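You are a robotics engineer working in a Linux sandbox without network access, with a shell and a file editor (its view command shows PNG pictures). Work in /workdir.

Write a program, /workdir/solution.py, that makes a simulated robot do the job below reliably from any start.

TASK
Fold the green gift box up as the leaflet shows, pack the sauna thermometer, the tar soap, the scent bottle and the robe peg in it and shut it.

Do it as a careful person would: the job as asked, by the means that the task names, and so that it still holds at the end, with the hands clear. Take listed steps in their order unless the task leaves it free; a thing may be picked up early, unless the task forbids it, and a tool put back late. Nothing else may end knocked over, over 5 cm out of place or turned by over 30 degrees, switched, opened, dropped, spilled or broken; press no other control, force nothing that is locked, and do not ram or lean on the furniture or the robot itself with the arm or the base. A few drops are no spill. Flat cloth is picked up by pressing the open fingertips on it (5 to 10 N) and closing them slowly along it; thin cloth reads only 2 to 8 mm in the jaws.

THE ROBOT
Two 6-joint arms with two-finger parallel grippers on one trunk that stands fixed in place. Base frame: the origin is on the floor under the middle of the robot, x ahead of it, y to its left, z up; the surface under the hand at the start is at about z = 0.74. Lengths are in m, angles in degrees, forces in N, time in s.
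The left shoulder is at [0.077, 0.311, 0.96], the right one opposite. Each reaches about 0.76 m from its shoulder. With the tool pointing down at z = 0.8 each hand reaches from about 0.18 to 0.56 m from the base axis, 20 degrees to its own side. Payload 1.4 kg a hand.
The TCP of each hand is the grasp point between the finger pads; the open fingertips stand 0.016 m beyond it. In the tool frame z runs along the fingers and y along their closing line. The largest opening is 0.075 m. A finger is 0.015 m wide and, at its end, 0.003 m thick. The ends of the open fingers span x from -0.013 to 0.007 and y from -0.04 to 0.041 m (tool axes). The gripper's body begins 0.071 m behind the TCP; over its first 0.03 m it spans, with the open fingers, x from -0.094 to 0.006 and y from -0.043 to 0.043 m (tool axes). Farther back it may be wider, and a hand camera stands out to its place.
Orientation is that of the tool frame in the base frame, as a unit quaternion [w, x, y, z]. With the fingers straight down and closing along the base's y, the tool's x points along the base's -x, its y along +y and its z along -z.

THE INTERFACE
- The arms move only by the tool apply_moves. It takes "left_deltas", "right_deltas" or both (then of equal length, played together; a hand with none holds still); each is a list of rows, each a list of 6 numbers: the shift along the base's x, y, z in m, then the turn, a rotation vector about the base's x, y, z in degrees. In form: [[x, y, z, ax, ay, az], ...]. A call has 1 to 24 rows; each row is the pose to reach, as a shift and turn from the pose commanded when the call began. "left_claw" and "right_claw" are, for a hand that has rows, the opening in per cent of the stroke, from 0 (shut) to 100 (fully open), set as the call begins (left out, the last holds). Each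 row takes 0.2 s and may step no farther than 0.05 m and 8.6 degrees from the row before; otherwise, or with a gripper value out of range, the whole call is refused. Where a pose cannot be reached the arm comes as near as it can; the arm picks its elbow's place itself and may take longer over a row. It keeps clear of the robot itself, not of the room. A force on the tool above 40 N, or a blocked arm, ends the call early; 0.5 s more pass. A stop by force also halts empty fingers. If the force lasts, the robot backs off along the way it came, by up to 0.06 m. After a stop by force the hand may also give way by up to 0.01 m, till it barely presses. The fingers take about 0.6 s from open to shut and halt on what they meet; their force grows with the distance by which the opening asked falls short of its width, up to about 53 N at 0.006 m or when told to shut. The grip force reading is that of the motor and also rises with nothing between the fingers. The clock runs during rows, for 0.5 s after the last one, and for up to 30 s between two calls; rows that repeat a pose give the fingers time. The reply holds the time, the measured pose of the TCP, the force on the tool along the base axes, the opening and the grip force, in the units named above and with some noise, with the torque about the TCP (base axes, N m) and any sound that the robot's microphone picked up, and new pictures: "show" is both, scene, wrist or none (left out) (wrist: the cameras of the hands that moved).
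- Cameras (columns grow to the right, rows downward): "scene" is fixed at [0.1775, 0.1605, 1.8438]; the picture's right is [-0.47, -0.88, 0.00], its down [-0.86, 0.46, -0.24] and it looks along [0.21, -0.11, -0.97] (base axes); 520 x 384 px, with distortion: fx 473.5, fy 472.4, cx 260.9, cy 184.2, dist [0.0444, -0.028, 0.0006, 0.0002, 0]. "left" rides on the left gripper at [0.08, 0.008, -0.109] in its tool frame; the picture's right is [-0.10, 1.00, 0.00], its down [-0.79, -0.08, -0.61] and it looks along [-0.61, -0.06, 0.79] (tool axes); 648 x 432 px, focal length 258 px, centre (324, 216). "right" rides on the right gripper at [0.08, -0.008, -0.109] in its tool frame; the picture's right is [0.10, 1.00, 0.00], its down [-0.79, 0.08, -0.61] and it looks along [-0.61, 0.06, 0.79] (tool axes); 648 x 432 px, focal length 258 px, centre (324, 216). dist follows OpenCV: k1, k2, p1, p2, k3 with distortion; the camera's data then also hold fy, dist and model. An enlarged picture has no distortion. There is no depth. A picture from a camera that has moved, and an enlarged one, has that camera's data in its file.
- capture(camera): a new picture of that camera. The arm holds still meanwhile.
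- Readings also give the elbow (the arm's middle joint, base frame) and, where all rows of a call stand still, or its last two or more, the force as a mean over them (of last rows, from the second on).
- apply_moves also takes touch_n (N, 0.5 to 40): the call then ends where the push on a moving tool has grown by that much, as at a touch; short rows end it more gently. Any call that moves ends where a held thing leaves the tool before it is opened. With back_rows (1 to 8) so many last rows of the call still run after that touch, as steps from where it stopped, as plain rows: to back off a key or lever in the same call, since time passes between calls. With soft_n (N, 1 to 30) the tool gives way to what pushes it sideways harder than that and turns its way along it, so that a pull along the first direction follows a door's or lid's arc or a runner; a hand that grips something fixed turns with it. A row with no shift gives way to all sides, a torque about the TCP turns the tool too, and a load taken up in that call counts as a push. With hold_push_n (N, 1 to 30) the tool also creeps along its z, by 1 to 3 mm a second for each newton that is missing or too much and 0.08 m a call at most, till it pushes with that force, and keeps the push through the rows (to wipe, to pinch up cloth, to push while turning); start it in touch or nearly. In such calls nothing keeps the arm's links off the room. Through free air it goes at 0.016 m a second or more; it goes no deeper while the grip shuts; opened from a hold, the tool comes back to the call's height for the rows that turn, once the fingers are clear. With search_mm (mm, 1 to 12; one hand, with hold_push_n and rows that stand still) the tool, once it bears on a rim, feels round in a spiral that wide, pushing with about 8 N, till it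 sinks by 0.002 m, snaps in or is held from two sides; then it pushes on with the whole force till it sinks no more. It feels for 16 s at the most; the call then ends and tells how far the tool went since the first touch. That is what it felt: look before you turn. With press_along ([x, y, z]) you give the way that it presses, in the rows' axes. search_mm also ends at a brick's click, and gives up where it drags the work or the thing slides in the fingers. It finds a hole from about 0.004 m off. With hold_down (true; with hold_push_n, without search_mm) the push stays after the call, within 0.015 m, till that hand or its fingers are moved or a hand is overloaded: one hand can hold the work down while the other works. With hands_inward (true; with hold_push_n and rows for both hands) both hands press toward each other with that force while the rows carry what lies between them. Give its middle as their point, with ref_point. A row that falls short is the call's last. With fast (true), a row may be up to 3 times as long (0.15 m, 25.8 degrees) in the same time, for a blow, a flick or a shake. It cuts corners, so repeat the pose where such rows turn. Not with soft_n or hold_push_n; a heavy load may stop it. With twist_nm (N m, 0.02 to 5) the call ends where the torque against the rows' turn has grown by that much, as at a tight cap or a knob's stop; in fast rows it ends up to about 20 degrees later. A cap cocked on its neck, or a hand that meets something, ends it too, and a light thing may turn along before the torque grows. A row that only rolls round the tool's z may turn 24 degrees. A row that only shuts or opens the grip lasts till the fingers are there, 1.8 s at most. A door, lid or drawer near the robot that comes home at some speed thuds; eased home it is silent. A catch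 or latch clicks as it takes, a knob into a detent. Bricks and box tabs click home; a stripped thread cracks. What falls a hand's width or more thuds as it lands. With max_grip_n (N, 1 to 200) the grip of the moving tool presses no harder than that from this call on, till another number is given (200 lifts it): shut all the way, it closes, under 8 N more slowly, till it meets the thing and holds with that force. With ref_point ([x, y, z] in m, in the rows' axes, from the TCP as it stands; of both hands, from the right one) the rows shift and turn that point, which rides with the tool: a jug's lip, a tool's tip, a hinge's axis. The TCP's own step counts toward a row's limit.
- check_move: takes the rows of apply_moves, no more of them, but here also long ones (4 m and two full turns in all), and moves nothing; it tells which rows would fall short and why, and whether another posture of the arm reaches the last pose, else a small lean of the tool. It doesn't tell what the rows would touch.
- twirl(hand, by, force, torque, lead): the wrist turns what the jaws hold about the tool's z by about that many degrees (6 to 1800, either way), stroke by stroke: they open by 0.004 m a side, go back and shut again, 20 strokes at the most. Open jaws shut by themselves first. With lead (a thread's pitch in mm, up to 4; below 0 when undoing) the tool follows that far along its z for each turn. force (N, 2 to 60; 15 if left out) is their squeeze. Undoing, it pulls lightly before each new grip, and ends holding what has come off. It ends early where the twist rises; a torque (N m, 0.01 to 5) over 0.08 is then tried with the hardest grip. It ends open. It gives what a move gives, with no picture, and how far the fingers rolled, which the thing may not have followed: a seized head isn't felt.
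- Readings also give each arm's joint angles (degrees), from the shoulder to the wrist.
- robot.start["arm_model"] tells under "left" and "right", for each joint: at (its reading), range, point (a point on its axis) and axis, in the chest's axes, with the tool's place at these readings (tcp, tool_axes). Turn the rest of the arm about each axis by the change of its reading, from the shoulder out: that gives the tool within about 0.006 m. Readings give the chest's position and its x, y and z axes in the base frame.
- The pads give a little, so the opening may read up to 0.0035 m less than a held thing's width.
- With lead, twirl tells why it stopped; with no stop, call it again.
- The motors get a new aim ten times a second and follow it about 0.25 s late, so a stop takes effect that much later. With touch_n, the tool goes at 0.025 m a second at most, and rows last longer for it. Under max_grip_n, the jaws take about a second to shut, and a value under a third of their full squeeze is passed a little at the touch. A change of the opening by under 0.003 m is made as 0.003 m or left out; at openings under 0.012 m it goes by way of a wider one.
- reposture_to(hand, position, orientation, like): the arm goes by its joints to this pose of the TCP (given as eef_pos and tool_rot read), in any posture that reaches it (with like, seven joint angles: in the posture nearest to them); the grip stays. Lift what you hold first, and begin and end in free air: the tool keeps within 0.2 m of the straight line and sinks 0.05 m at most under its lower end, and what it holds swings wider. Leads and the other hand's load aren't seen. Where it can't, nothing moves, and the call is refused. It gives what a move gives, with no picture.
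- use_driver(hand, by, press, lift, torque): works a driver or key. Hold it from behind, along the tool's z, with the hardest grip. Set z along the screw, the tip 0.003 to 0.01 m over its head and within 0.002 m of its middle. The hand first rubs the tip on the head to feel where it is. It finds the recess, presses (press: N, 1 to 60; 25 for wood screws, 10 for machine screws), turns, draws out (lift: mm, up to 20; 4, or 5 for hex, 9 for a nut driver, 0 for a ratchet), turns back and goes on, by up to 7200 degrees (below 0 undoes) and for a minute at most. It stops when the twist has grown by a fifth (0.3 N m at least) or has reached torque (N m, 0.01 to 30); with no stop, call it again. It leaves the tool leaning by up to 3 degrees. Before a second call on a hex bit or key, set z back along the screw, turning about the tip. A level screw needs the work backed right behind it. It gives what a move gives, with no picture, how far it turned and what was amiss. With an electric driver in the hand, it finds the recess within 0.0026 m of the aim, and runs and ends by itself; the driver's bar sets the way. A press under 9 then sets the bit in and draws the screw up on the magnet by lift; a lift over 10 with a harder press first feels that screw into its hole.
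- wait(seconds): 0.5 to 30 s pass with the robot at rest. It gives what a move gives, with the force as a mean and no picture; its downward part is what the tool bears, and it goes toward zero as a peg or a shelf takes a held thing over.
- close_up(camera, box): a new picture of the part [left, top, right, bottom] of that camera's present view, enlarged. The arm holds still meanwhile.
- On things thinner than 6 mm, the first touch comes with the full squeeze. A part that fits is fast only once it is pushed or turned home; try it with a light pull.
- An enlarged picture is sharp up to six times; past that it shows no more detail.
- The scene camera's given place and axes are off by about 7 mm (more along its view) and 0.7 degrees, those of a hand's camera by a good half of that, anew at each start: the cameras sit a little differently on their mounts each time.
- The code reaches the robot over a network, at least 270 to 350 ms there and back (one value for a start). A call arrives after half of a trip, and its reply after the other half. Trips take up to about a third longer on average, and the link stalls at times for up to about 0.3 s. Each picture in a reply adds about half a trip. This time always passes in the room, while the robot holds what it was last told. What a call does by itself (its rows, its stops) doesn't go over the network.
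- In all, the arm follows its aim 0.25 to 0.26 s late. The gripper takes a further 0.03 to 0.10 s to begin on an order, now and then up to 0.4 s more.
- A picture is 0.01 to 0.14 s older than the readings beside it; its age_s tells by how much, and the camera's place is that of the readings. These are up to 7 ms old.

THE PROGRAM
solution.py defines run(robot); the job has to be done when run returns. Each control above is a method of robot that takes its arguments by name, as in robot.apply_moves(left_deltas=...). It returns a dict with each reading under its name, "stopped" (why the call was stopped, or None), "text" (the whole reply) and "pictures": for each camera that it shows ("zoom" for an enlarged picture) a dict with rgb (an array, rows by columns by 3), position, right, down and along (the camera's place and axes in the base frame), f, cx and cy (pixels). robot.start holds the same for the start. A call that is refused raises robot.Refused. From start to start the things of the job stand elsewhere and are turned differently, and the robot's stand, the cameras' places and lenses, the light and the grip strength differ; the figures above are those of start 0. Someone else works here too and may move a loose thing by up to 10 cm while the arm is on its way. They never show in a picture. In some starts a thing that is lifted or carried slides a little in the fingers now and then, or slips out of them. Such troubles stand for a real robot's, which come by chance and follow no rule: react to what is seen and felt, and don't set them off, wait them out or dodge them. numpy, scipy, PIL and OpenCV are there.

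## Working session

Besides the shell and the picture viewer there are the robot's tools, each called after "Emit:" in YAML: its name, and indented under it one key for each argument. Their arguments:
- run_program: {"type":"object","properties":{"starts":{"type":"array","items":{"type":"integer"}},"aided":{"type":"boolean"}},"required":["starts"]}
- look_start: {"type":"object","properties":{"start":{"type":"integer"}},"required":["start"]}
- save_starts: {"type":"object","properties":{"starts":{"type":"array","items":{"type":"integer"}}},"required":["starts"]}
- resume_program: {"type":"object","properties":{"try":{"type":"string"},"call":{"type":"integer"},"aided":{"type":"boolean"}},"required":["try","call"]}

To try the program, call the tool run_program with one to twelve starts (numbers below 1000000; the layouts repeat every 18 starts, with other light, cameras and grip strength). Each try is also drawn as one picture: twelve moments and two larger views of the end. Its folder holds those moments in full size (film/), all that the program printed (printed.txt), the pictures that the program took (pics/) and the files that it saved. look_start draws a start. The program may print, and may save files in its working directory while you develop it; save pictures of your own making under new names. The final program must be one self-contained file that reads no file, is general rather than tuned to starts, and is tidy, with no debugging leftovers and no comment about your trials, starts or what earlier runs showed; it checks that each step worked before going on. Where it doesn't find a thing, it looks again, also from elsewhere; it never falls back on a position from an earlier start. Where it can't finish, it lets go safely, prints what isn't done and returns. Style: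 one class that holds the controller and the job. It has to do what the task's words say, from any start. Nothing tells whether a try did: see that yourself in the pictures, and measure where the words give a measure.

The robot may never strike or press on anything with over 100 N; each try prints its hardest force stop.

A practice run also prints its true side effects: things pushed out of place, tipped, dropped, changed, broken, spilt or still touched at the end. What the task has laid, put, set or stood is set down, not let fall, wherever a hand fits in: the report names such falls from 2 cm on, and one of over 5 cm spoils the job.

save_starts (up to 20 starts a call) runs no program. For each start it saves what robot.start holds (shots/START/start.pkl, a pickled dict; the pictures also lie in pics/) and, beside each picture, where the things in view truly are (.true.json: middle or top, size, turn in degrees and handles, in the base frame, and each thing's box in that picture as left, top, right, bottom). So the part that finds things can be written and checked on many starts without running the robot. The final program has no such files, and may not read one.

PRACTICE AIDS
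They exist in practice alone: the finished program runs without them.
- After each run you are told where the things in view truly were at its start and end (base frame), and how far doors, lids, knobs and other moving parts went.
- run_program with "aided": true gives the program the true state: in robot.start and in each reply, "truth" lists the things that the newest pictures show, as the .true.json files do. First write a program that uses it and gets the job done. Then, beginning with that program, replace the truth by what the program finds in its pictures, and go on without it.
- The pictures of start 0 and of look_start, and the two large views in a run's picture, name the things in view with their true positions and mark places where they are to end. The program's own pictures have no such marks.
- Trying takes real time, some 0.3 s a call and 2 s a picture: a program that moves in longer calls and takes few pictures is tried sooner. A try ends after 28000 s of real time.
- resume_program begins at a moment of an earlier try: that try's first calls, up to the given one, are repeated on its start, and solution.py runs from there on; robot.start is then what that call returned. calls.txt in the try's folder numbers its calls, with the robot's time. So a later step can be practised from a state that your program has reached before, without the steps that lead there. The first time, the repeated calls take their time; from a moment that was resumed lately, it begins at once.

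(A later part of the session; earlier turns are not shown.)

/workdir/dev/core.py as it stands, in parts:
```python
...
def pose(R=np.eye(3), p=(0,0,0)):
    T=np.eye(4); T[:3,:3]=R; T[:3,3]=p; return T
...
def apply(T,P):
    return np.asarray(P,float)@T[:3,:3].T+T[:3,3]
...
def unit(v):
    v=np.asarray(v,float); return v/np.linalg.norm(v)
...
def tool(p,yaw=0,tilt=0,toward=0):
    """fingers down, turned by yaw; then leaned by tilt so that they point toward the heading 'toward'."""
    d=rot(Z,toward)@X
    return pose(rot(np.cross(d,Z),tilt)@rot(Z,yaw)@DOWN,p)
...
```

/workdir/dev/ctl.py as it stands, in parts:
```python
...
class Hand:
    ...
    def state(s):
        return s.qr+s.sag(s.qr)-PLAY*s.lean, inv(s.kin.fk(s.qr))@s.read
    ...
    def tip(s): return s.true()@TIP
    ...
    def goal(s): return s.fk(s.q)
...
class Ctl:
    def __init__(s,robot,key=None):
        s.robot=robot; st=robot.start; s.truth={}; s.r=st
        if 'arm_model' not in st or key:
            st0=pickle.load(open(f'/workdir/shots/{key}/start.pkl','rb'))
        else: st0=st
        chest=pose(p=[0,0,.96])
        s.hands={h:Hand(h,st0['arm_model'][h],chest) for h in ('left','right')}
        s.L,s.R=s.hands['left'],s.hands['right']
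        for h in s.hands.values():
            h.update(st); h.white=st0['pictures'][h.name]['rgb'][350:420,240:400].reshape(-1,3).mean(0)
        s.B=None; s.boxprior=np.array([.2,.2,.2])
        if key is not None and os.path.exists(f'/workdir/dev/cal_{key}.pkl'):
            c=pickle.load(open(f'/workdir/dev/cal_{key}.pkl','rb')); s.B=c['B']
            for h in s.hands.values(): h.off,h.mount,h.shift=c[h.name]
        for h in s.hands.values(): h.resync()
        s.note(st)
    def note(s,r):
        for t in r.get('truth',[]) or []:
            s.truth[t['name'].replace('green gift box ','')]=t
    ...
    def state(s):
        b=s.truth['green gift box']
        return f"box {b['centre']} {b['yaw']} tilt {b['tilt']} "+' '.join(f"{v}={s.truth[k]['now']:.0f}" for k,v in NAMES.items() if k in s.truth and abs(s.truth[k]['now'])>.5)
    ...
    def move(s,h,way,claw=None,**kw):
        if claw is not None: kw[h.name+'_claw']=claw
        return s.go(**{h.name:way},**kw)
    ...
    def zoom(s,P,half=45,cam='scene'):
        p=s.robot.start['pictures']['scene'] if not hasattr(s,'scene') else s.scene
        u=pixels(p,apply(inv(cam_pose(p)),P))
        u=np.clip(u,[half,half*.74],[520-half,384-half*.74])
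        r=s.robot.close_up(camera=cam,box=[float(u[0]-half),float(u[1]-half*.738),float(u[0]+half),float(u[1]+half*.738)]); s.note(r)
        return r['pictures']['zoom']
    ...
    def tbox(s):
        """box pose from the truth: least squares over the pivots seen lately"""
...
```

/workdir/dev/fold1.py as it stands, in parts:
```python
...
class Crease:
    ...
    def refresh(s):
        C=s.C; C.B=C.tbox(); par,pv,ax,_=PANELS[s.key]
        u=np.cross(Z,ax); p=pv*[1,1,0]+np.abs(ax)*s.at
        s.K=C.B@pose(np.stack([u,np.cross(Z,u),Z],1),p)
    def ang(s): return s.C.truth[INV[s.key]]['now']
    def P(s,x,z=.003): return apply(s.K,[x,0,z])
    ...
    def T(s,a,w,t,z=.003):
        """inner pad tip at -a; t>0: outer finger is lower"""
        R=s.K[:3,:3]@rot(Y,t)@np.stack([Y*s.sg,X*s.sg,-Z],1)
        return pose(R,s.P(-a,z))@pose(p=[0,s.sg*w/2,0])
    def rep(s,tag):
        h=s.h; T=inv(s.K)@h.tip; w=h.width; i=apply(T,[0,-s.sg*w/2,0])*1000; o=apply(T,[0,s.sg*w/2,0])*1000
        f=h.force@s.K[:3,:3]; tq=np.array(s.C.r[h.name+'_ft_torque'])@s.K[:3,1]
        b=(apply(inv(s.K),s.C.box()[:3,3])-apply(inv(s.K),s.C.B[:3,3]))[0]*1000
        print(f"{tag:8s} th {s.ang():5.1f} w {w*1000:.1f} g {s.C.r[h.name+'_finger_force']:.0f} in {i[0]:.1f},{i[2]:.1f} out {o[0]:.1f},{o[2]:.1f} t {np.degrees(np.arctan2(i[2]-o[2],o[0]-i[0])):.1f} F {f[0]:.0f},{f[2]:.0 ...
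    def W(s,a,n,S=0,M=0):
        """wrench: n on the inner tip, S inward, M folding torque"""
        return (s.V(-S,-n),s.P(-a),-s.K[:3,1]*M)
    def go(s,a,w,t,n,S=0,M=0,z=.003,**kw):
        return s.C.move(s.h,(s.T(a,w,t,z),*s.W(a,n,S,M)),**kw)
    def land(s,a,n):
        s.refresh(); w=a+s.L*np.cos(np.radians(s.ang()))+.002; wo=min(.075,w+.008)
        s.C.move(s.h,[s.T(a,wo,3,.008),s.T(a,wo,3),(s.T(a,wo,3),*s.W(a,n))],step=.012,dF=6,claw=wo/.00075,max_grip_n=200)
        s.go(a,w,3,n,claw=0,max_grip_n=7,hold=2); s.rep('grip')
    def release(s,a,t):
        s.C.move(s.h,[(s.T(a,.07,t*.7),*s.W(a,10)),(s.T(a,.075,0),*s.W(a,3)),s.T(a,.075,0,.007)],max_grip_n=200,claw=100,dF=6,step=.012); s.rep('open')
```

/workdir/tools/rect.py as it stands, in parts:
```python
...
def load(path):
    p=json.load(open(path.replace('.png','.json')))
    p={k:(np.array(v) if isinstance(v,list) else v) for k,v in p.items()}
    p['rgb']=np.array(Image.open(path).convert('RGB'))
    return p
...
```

Emit:
run_program:
  starts: [0]
  aided: true

```text
start 0: the program ran to its end; ended at 97 s after 34 calls; force stops 1, the hardest at 40 N; side effects: none; picture: runs/029_start0/film.png
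truly, at the start (base frame, m): green gift box middle [0.347, 0.009, 0.741], turned -166.0 degrees; sauna thermometer middle [0.52, 0.206, 0.752], turned 115.0 degrees; green gift box inside top [0.348, 0.008, 0.743], turned -166.0 degrees; tar soap middle [0.466, 0.365, 0.752], turned -55.0 degrees; scent bottle middle [0.255, -0.38, 0.752], turned -120.0 degrees; robe peg middle [0.385, -0.379, 0.755], turned 104.0 degrees; green gift box lid middle [0.396, -0.191, 0.741], turned to 0.0 degrees (shut 90.0, open 0.0); green gift box right lid wing middle [0.285, -0.222, 0.741], turned to 0.0 degrees (shut 90.0, open 0.0); green gift box back wall middle [0.372, -0.094, 0.741], turned to -0.0 degrees (shut 90.0, open 0.0); green gift box right back ear middle [0.25, -0.123, 0.741], turned to 0.0 degrees (shut 90.0, open 0.0); green gift box lid flap middle [0.419, -0.284, 0.741], turned to 0.0 degrees (shut 90.0, open 0.0); green gift box left lid wing middle [0.509, -0.167, 0.741], turned to 0.0 degrees (shut 90.0, open 0.0); green gift box left back ear middle [0.494, -0.063, 0.741], turned to 0.0 degrees (shut 90.0, open 0.0); green gift box right side middle [0.225, -0.021, 0.741], turned to 0.0 degrees (shut 90.0, open 0.0); green gift box left side middle [0.469, 0.039, 0.741], turned to 0.0 degrees (shut 90.0, open 0.0); green gift box front wall middle [0.322, 0.112, 0.741], turned to -0.0 degrees (shut 90.0, open 0.0)
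truly, at the end (base frame, m): green gift box middle [0.319, -0.012, 0.742], turned -161.0 degrees; sauna thermometer middle [0.52, 0.206, 0.752], turned 115.0 degrees; green gift box inside top [0.32, -0.014, 0.743], turned -161.0 degrees; tar soap middle [0.466, 0.365, 0.752], turned -55.0 degrees; scent bottle middle [0.255, -0.38, 0.752], turned -120.0 degrees; robe peg middle [0.385, -0.379, 0.755], turned 104.0 degrees; green gift box left side middle [0.418, 0.022, 0.765], turned to 82.9 degrees (shut 90.0, open 0.0); green gift box left front ear middle [0.386, 0.124, 0.765], turned to -5.9 degrees (shut 90.0, open 0.0); green gift box front wall middle [0.285, 0.088, 0.742], turned to 0.2 degrees (shut 90.0, open 0.0); green gift box wall top middle [0.276, 0.114, 0.742], turned to -0.0 degrees (shut 90.0, open 0.0); green gift box inner wall middle [0.267, 0.139, 0.742], turned to -0.0 degrees (shut 90.0, open 0.0); green gift box left back ear middle [0.455, -0.076, 0.765], turned to -6.0 degrees (shut 90.0, open 0.0); green gift box back wall middle [0.354, -0.112, 0.742], turned to -0.0 degrees (shut 90.0, open 0.0); green gift box right side middle [0.2, -0.053, 0.742], turned to 0.1 degrees (shut 90.0, open 0.0); green gift box right front ear middle [0.166, 0.049, 0.742], turned to 0.3 degrees (shut 90.0, open 0.0); green gift box left lid wing middle [0.496, -0.172, 0.742], turned to 0.2 degrees (shut 90.0, open 0.0)
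truly, parts that move: green gift box lid turns from 90 (shut) to 0 (open) degrees: 0 at the start, 0 to 0 on the way, 0 at the end; green gift box right lid wing turns from 90 (shut) to 0 (open) degrees: 0 at the start, 0 to 0 on the way, 0 at the end; green gift box back wall turns from 90 (shut) to 0 (open) degrees: -0 at the start, -0 to 0.1 on the way, -0 at the end; green gift box right back ear turns from 90 (shut) to 0 (open) degrees: 0 at the start, 0 to 0.2 on the way, 0.2 at the end; green gift box lid flap turns from 90 (shut) to 0 (open) degrees: 0 at the start, 0 to 0 on the way, 0 at the end; green gift box left lid wing turns from 90 (shut) to 0 (open) degrees: 0 at the start, 0 to 0.2 on the way, 0.2 at the end; green gift box left back ear turns from 90 (shut) to 0 (open) degrees: 0 at the start, -24.5 to 0 on the way, -6 at the end; green gift box right side turns from 90 (shut) to 0 (open) degrees: 0 at the start, 0 to 0.1 on the way, 0.1 at the end
t 49.6,-3.1 t 2.2 F 1,23 M 0.41 box 1
tilt     th  43.2 w 56.9 g 6 in -16.7,0.7 out 32.6,29.1 t -30.0 F 2,22 M 0.57 box 1
open     th  16.4 w 74.9 g 0 in -15.3,12.5 out 59.6,13.5 t -0.8 F 1,-0 M -0.02 box -3
grip     th  16.4 w 67.5 g 5 in -19.7,-0.3 out 47.8,-3.0 t 2.3 F -3,21 M 0.27 box 2
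tilt     th  38.9 w 62.4 g 8 in -19.8,0.8 out 41.1,14.3 t -12.5 F 2,20 M 0.70 box 2
tilt     th  49.2 w 48.0 g 5 in -13.6,1.6 out 29.2,23.4 t -26.9 F 2,16 M 0.20 box -4
tilt     th  58.4 w 42.5 g 11 in -13.2,1.4 out 19.2,28.9 t -40.4 F 7,18 M 0.26 box -7
open     th  26.8 w 74.5 g 0 in -19.7,12.8 out 54.8,13.2 t -0.3 F -2,-1 M -0.03 box -9
grip     th  26.8 w 65.1 g 3 in -21.4,0.1 out 43.7,-2.4 t 2.2 F 1,21 M 0.53 box 1
tilt     th  50.1 w 57.7 g 6 in -21.7,1.4 out 34.7,13.7 t -12.3 F 2,19 M 0.64 box 1
tilt     th  59.3 w 39.8 g 5 in -11.3,1.9 out 24.0,20.2 t -27.4 F 4,18 M 0.32 box -7
tilt     th  73.9 w 38.2 g 10 in -13.5,2.0 out 15.3,27.0 t -41.0 F 7,18 M 0.14 box -7
open     th  34.7 w 74.9 g 0 in -22.8,13.1 out 52.1,13.7 t -0.5 F 2,-0 M 0.03 box -9
grip     th  35.3 w 62.8 g 8 in -23.1,-0.0 out 39.7,-2.4 t 2.2 F -2,20 M 0.60 box 2
tilt     th  76.0 w 44.5 g 3 in -23.8,1.2 out 19.8,10.3 t -11.8 F 0,19 M 0.45 box 2
tilt     th 115.1 w 19.9 g 4 in -23.3,2.2 out -5.3,10.5 t -24.8 F 0,18 M 0.31 box 1
   TEXT ['stopped in row 4 (left hand): the force on the tool passed its limit at 40 N (the readings are from after the stop); the commanded pose is now the measured one']
   STOPPED stopped in row 4 (left hand): the force on the tool passed its limit at 40 N (the readings are from after the stop); the commanded pose is now the measured one
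tilt     th 117.9 w 4.7 g 2 in -12.2,5.9 out -8.2,8.5 t -32.6 F 0,1 M -0.00 box -7
open     th  61.9 w 74.9 g 0 in -29.7,13.7 out 45.2,12.3 t 1.0 F -1,0 M -0.03 box -12
lean     th  81.8 w 74.1 g 0 in -55.3,2.1 out 13.0,31.1 t -23.0 F 3,21 M 0.70 box 0
w 0.05   th 106.9 w 55.8 g 0 in -54.9,1.9 out -6.1,29.1 t -29.2 F 2,21 M 0.39 box 0
w 0.035  th 135.4 w 35.9 g 3 in -53.0,2.1 out -21.7,19.7 t -29.4 F 0,23 M -0.01 box 0
w 0.025  th 141.9 w 26.1 g 6 in -45.8,2.7 out -23.7,16.5 t -32.0 F 1,24 M -0.25 box 0
w 0.018  th 145.6 w 19.1 g 7 in -40.0,3.9 out -24.1,14.4 t -33.4 F 3,21 M -0.26 box 0
w 0.012  th 147.1 w 12.9 g 8 in -35.6,6.5 out -25.0,13.7 t -34.3 F 5,21 M -0.25 box 0
open     th  82.9 w 74.9 g 0 in -54.1,9.1 out 20.8,7.7 t 1.1 F -0,-1 M -0.06 box -1
30s      th  82.9 w 74.9 g 0 in -54.1,9.1 out 20.8,7.7 t 1.1 F -0,-1 M -0.04 box -1
```

```bash
cd /workdir
cat > dev/ex.py <<'E'
from fold1 import *
class Count:
    def __init__(s,robot,n=0): s._r=robot; s.n=n; s.start=robot.start; s.Refused=robot.Refused
    def __getattr__(s,k):
        f=getattr(s._r,k)
        def g(**a): s.n+=1; return f(**a)
        return g
def begin(robot,src=None):
    C=Ctl(Count(robot),'0'); C.scene=pickle.load(open('/workdir/shots/0/start.pkl','rb'))['pictures']['scene']
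    if src:
        d=pickle.load(open(f'/workdir/runs/{src}.pkl','rb')); C.robot.n=d['n']; C.truth=d['truth']; C.B=d['B']; C.note(robot.start)
        for h in C.hands.values(): h.cmd,h.q,h.F,h.lean=d[h.name]
    return C
def mark(C,tag):
    pickle.dump({'n':C.robot.n,'truth':C.truth,'B':C.B,**{h.name:(h.cmd,h.q,h.F,h.lean) for h in C.hands.values()}},open(f'{tag}.pkl','wb'))
    print('MARK',tag,C.robot.n,C.state())
def up(T,z): return pose(p=[0,0,z])@T
def park(C,*hs):
    C.go(**{h.name:up(h.goal,max(0,.88-h.goal[2,3])) for h in hs})
    C.go(**{h.name:tool([.3,.42 if h is C.L else -.42,.93]) for h in hs},joint='home')
def look(C,P=None,half=110):
    C.zoom(apply(C.B,[0,0,0] if P is None else P),half); C.B=C.tbox()
def drag(C,x,y,yaw,pl=(0,-.10),pr=(0,.2),n=4):
    B0=C.tbox(); y0=np.degrees(np.arctan2(B0[1,0],B0[0,0])); dy=(yaw-y0+180)%360-180
    def at(k,h):
        B=pose(rot(Z,y0+dy*k),B0[:3,3]*(1-k)+k*np.array([x,y,.74]))
        return tool(apply(B,[*(pl if h is C.L else pr),.003]),(-35 if h is C.L else 35)+dy*(k-.5))
    C.go(left=up(at(0,C.L),.05),right=up(at(0,C.R),.05),left_claw=0,right_claw=0,joint='home')
    C.go(**{h.name:[at(0,h),(at(0,h),[0,0,-n])] for h in (C.L,C.R)},step=.015)
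    def F(h): d=at(1,h)[:3,3]-at(0,h)[:3,3]; return unit(d)*n*.35+[0,0,-n]
    C.go(**{h.name:[(at(k,h),F(h)) for k in (.5,1)]+[(at(1,h),[0,0,-n])] for h in (C.L,C.R)},step=.01)
    print('drag err',[(h.tip[:3,3]-at(1,h)[:3,3]).round(4) for h in (C.L,C.R)])
    C.go(**{h.name:[at(1,h),up(at(1,h),.05)] for h in (C.L,C.R)},step=.015); look(C); print(C.state())
def fold(C,h,key,at,sg,G=17,n=27,final=.025):
    K=Crease(C,h,key,at,sg); a=.018
    C.move(h,K.T(a,.07,3,.07),claw=93,joint='home'); look(C,apply(inv(C.B),K.P(0)),70)
    for i in range(9):
        th=K.ang()
        if th>56: break
        a=min(.035,.066-K.L*np.cos(np.radians(th))) if th>5 else .018
        K.land(a,n)
        if th<5:
            K.go(a,h.width,1,n,1,.2,max_grip_n=G)
            t=-30; K.go(a,h.width-.002,t,n,0,.4,turn=4); K.rep('tilt')
        else:
            for t in (-14,-28,-42):
                K.go(a,h.width-.003,t,n,0,.3,turn=4,max_grip_n=10); K.rep('tilt')
                if h.width<.026: break
        K.release(a,t)
    a=K.L+.004; K.refresh()
    C.move(h,[K.T(a,.075,3,.008),(K.T(a,.075,-5),*K.W(a,22)),(K.T(a,.075,-22),*K.W(a,22))],step=.012,dF=6); K.rep('lean')
    for w in (.05,.035,final):
        K.go(a,w,-30,22,0,.2,claw=w/.00075,max_grip_n=16,hold=2); K.rep(f'w {w}')
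    K.release(a,-30)
    C.move(h,K.T(a,.075,0,.07))
E
cat > solution.py <<'E'
import sys; sys.path.insert(0,'/workdir/dev')
from ex import *
def run(robot):
    C=begin(robot); L,R=C.L,C.R
    drag(C,.375,.03,180); park(C,R); mark(C,'drag')
    fold(C,L,'sideL',-.03,1); mark(C,'far')
    fold(C,L,'sideR',-.03,-1); park(C,L); look(C); mark(C,'near')
E
```

```text
(no output)
```

Emit:
run_program:
  starts: [0]
  aided: true

```text
start 0: the program ran to its end; ended at 120 s after 59 calls; force stops 1, the hardest at 40 N; side effects: none; picture: runs/030_start0/film.png
truly, at the start (base frame, m): green gift box middle [0.347, 0.009, 0.741], turned -166.0 degrees; sauna thermometer middle [0.52, 0.206, 0.752], turned 115.0 degrees; green gift box inside top [0.348, 0.008, 0.743], turned -166.0 degrees; tar soap middle [0.466, 0.365, 0.752], turned -55.0 degrees; scent bottle middle [0.255, -0.38, 0.752], turned -120.0 degrees; robe peg middle [0.385, -0.379, 0.755], turned 104.0 degrees; green gift box lid middle [0.396, -0.191, 0.741], turned to 0.0 degrees (shut 90.0, open 0.0); green gift box right lid wing middle [0.285, -0.222, 0.741], turned to 0.0 degrees (shut 90.0, open 0.0); green gift box back wall middle [0.372, -0.094, 0.741], turned to -0.0 degrees (shut 90.0, open 0.0); green gift box right back ear middle [0.25, -0.123, 0.741], turned to 0.0 degrees (shut 90.0, open 0.0); green gift box lid flap middle [0.419, -0.284, 0.741], turned to 0.0 degrees (shut 90.0, open 0.0); green gift box left lid wing middle [0.509, -0.167, 0.741], turned to 0.0 degrees (shut 90.0, open 0.0); green gift box left back ear middle [0.494, -0.063, 0.741], turned to 0.0 degrees (shut 90.0, open 0.0); green gift box right side middle [0.225, -0.021, 0.741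], turned to 0.0 degrees (shut 90.0, open 0.0); green gift box left side middle [0.469, 0.039, 0.741], turned to 0.0 degrees (shut 90.0, open 0.0); green gift box front wall middle [0.322, 0.112, 0.741], turned to -0.0 degrees (shut 90.0, open 0.0)
truly, at the end (base frame, m): green gift box middle [0.374, 0.02, 0.741], turned -175.0 degrees; sauna thermometer middle [0.52, 0.206, 0.752], turned 115.0 degrees; green gift box inside top [0.374, 0.019, 0.743], turned -175.0 degrees; tar soap middle [0.466, 0.365, 0.752], turned -55.0 degrees; scent bottle middle [0.255, -0.38, 0.752], turned -120.0 degrees; robe peg middle [0.385, -0.379, 0.755], turned 104.0 degrees; green gift box lid flap middle [0.403, -0.281, 0.742], turned to 0.1 degrees (shut 90.0, open 0.0); green gift box right lid wing middle [0.279, -0.199, 0.742], turned to 0.2 degrees (shut 90.0, open 0.0); green gift box inner wall middle [0.359, 0.18, 0.742], turned to 0.0 degrees (shut 90.0, open 0.0); green gift box lid middle [0.394, -0.185, 0.742], turned to -0.0 degrees (shut 90.0, open 0.0); green gift box wall top middle [0.361, 0.153, 0.742], turned to 0.1 degrees (shut 90.0, open 0.0); green gift box right front ear middle [0.254, 0.117, 0.764], turned to -0.3 degrees (shut 90.0, open 0.0); green gift box front wall middle [0.364, 0.126, 0.742], turned to 0.1 degrees (shut 90.0, open 0.0); green gift box left front ear middle [0.471, 0.138, 0.765], turned to 0.4 degrees (shut 90.0, open 0.0); green gift box right back ear middle [0.275, -0.095, 0.764], turned to -0.3 degrees (shut 90.0, open 0.0); green gift box left lid wing middle [0.509, -0.177, 0.742], turned to 0.2 degrees (shut 90.0, open 0.0)
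truly, parts that move: green gift box lid turns from 90 (shut) to 0 (open) degrees: 0 at the start, 0 to 0 on the way, -0 at the end; green gift box right lid wing turns from 90 (shut) to 0 (open) degrees: 0 at the start, 0 to 0.2 on the way, 0.2 at the end; green gift box back wall turns from 90 (shut) to 0 (open) degrees: -0 at the start, -0 to 0.1 on the way, 0 at the end; green gift box right back ear turns from 90 (shut) to 0 (open) degrees: 0 at the start, -2.8 to 0.2 on the way, -0.3 at the end; green gift box lid flap turns from 90 (shut) to 0 (open) degrees: 0 at the start, 0 to 0.1 on the way, 0.1 at the end; green gift box left lid wing turns from 90 (shut) to 0 (open) degrees: 0 at the start, 0 to 0.2 on the way, 0.2 at the end; green gift box left back ear turns from 90 (shut) to 0 (open) degrees: 0 at the start, -8 to 0.4 on the way, 0.4 at the end; green gift box right side turns from 90 (shut) to 0 (open) degrees: 0 at the start, 0 to 136.1 on the way, 69.9 at the end
,26.1 t -29.5 F -1,20 M 0.15 box 0
w 0.035  th 133.6 w 36.7 g 0 in -54.0,1.5 out -22.1,19.7 t -29.9 F 2,18 M 0.08 box 0
w 0.025  th 140.6 w 26.5 g 5 in -48.4,3.0 out -25.7,16.7 t -31.1 F 1,17 M -0.32 box -1
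open     th  76.0 w 74.5 g 0 in -51.5,13.6 out 23.0,13.9 t -0.2 F -6,-1 M -0.04 box -1
MARK far 32 box [0.356, 0.02, 0.741] -172.0 tilt 0 sideL=76
   TEXT ["left hand out of reach, approached as far as the arm can: row 8 (row 8: the arm would meet the robot's body; short by 0.006 m and 1.0 degrees)"]
   TEXT ["left hand out of reach, approached as far as the arm can: row 1 (row 1: the arm would meet the robot's body; short by 0.003 m and 1.0 degrees)"]
grip     th   0.0 w 57.7 g 2 in -6.6,3.5 out 51.0,0.7 t 2.7 F 2,5 M 0.18 box 2
   TEXT ['stopped in row 8 (left hand): the force on the tool passed its limit at 40 N (the readings are from after the stop); the commanded pose is now the measured one']
   STOPPED stopped in row 8 (left hand): the force on the tool passed its limit at 40 N (the readings are from after the stop); the commanded pose is now the measured one
tilt     th  13.4 w 42.9 g 0 in 7.6,8.3 out 42.1,33.7 t -36.3 F 0,1 M -0.06 box 0
open     th  13.3 w 74.9 g 0 in -21.9,6.1 out 53.0,3.7 t 1.9 F -0,1 M -0.08 box -4
grip     th  13.3 w 72.5 g 5 in -13.3,-2.3 out 59.2,-3.8 t 1.3 F 3,31 M 0.72 box 1
tilt     th  32.8 w 60.8 g 11 in -13.7,0.8 out 45.1,15.9 t -14.4 F 2,30 M 1.06 box 1
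tilt     th  53.0 w 56.2 g 8 in -15.1,0.6 out 34.0,27.8 t -29.0 F 1,29 M 0.76 box 1
tilt     th  65.5 w 48.0 g 6 in -9.8,-0.4 out 25.1,32.6 t -43.5 F 4,27 M 0.42 box 0
open     th  30.6 w 74.9 g 0 in -21.1,5.5 out 53.7,3.4 t 1.6 F -1,-2 M -0.04 box -6
grip     th  30.6 w 68.6 g 4 in -16.5,-2.3 out 52.0,-3.9 t 1.3 F 2,30 M 0.74 box 0
tilt     th  71.2 w 45.2 g 3 in -17.4,0.8 out 26.4,11.7 t -13.9 F -0,28 M 0.79 box 1
tilt     th 118.4 w 18.3 g 3 in -20.4,0.7 out -4.1,8.9 t -26.7 F 1,28 M 0.25 box 1
open     th  58.7 w 74.9 g 0 in -25.9,3.9 out 49.0,2.2 t 1.3 F -1,0 M -0.04 box -0
lean     th  65.0 w 74.1 g 0 in -47.1,1.3 out 21.5,29.2 t -22.2 F 3,24 M 0.87 box -5
w 0.05   th  95.9 w 55.4 g 0 in -47.2,0.5 out 0.0,29.5 t -31.6 F 1,24 M 0.33 box -5
w 0.035  th 118.9 w 36.3 g 0 in -46.5,0.3 out -15.5,19.1 t -31.2 F 0,24 M 0.24 box -5
w 0.025  th 136.1 w 27.3 g 4 in -45.5,0.3 out -22.2,14.5 t -31.4 F 0,23 M 0.16 box -5
open     th  69.9 w 74.9 g 0 in -54.3,4.9 out 20.6,3.3 t 1.3 F -1,-0 M -0.07 box -7
MARK near 59 box [0.374, 0.02, 0.741] -175.0 tilt 0 sideR=70 sideL=75
```

```bash
cd /workdir; cat $(ls -d runs/*/ | tail -1)printed.txt | cut -c1-160 | head -40
```

```text
drag err [array([-0.0121, -0.0024, -0.    ]), array([ 0.0013,  0.0015, -0.0011])]
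box [0.361, 0.024, 0.742] -173.0 tilt 0 
MARK drag 7 box [0.361, 0.024, 0.742] -173.0 tilt 0 
grip     th   0.0 w 66.3 g 8 in -16.6,-1.2 out 49.6,-3.8 t 2.3 F -5,23 M 0.15 box 2
tilt     th  32.2 w 54.6 g 0 in -17.0,-0.4 out 30.6,26.4 t -29.4 F 1,19 M 0.47 box 1
open     th  15.9 w 74.9 g 0 in -16.7,13.3 out 58.2,13.9 t -0.5 F 2,-1 M 0.01 box 1
grip     th  15.9 w 67.9 g 5 in -17.8,-1.1 out 50.1,-3.7 t 2.2 F -4,24 M 0.37 box 2
tilt     th  40.2 w 61.6 g 10 in -20.5,-0.1 out 39.3,14.5 t -13.7 F 1,24 M 0.76 box 2
tilt     th  55.6 w 52.6 g 4 in -19.3,-0.6 out 27.4,23.5 t -27.3 F 2,21 M 0.46 box -1
tilt     th  60.9 w 42.9 g 7 in -12.9,-0.8 out 19.2,27.6 t -41.5 F 6,20 M 0.28 box -5
open     th  28.2 w 74.9 g 0 in -19.3,9.7 out 55.6,10.0 t -0.2 F 0,-2 M -0.00 box -6
grip     th  29.4 w 60.5 g 9 in -18.7,-0.8 out 41.7,-3.5 t 2.5 F 3,24 M 0.70 box 1
tilt     th  56.9 w 53.4 g 7 in -20.3,0.1 out 31.4,13.6 t -14.5 F 1,24 M 0.59 box 1
tilt     th  83.5 w 42.5 g 0 in -22.0,-0.5 out 15.7,19.2 t -27.6 F 2,22 M 0.34 box 1
tilt     th 134.4 w 7.8 g 6 in -17.7,-0.1 out -11.8,4.9 t -40.3 F 2,17 M -0.23 box 1
open     th  68.0 w 74.9 g 0 in -20.0,14.8 out 54.9,15.3 t -0.4 F -7,1 M -0.04 box 1
lean     th  79.1 w 74.5 g 0 in -54.8,1.6 out 14.7,28.5 t -21.2 F 2,20 M 0.72 box 0
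w 0.05   th 114.1 w 49.9 g 0 in -55.0,1.5 out -11.6,26.1 t -29.5 F -1,20 M 0.15 box 0
w 0.035  th 133.6 w 36.7 g 0 in -54.0,1.5 out -22.1,19.7 t -29.9 F 2,18 M 0.08 box 0
w 0.025  th 140.6 w 26.5 g 5 in -48.4,3.0 out -25.7,16.7 t -31.1 F 1,17 M -0.32 box -1
open     th  76.0 w 74.5 g 0 in -51.5,13.6 out 23.0,13.9 t -0.2 F -6,-1 M -0.04 box -1
MARK far 32 box [0.356, 0.02, 0.741] -172.0 tilt 0 sideL=76
   TEXT ["left hand out of reach, approached as far as the arm can: row 8 (row 8: the arm would meet the robot's body; short by 0.006 m and 1.0 degrees)"]
   TEXT ["left hand out of reach, approached as far as the arm can: row 1 (row 1: the arm would meet the robot's body; short by 0.003 m and 1.0 degrees)"]
grip     th   0.0 w 57.7 g 2 in -6.6,3.5 out 51.0,0.7 t 2.7 F 2,5 M 0.18 box 2
   TEXT ['stopped in row 8 (left hand): the force on the tool passed its limit at 40 N (the readings are from after the stop); the commanded pose is now the mea
   STOPPED stopped in row 8 (left hand): the force on the tool passed its limit at 40 N (the readings are from after the stop); the commanded pose is now the me
tilt     th  13.4 w 42.9 g 0 in 7.6,8.3 out 42.1,33.7 t -36.3 F 0,1 M -0.06 box 0
open     th  13.3 w 74.9 g 0 in -21.9,6.1 out 53.0,3.7 t 1.9 F -0,1 M -0.08 box -4
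grip     th  13.3 w 72.5 g 5 in -13.3,-2.3 out 59.2,-3.8 t 1.3 F 3,31 M 0.72 box 1
tilt     th  32.8 w 60.8 g 11 in -13.7,0.8 out 45.1,15.9 t -14.4 F 2,30 M 1.06 box 1
tilt     th  53.0 w 56.2 g 8 in -15.1,0.6 out 34.0,27.8 t -29.0 F 1,29 M 0.76 box 1
tilt     th  65.5 w 48.0 g 6 in -9.8,-0.4 out 25.1,32.6 t -43.5 F 4,27 M 0.42 box 0
open     th  30.6 w 74.9 g 0 in -21.1,5.5 out 53.7,3.4 t 1.6 F -1,-2 M -0.04 box -6
grip     th  30.6 w 68.6 g 4 in -16.5,-2.3 out 52.0,-3.9 t 1.3 F 2,30 M 0.74 box 0
tilt     th  71.2 w 45.2 g 3 in -17.4,0.8 out 26.4,11.7 t -13.9 F -0,28 M 0.79 box 1
tilt     th 118.4 w 18.3 g 3 in -20.4,0.7 out -4.1,8.9 t -26.7 F 1,28 M 0.25 box 1
open     th  58.7 w 74.9 g 0 in -25.9,3.9 out 49.0,2.2 t 1.3 F -1,0 M -0.04 box -0
lean     th  65.0 w 74.1 g 0 in -47.1,1.3 out 21.5,29.2 t -22.2 F 3,24 M 0.87 box -5
w 0.05   th  95.9 w 55.4 g 0 in -47.2,0.5 out 0.0,29.5 t -31.6 F 1,24 M 0.33 box -5
```

```bash
cd /workdir; ls; ls dev tools runs | head -100
```

```text
dev
pics
runs
shots
solution.py
start0
tools
view
dev:
__pycache__
boxmodel.py
cal1.py
cal2.py
cal3.py
cal4.py
cal_0.pkl
core.py
ctl.py
ex.py
fold1.py
tips.py
x1.py
x_cal.py

runs:
002_start0
003_start0
004_start0
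005_start0
006_start0
007_start0
008_start0
009_start0
010_start0
011_start0
012_start0
013_start0
014_start0
015_start0
016_start0
017_start0
018_start0
019_start0
020_start0
021_start0
022_start0
023_start0
024_start0
025_start0
026_start0
027_start0
028_start0
029_start0
030_start0

tools:
last.sh
montage.py
rect.py
```

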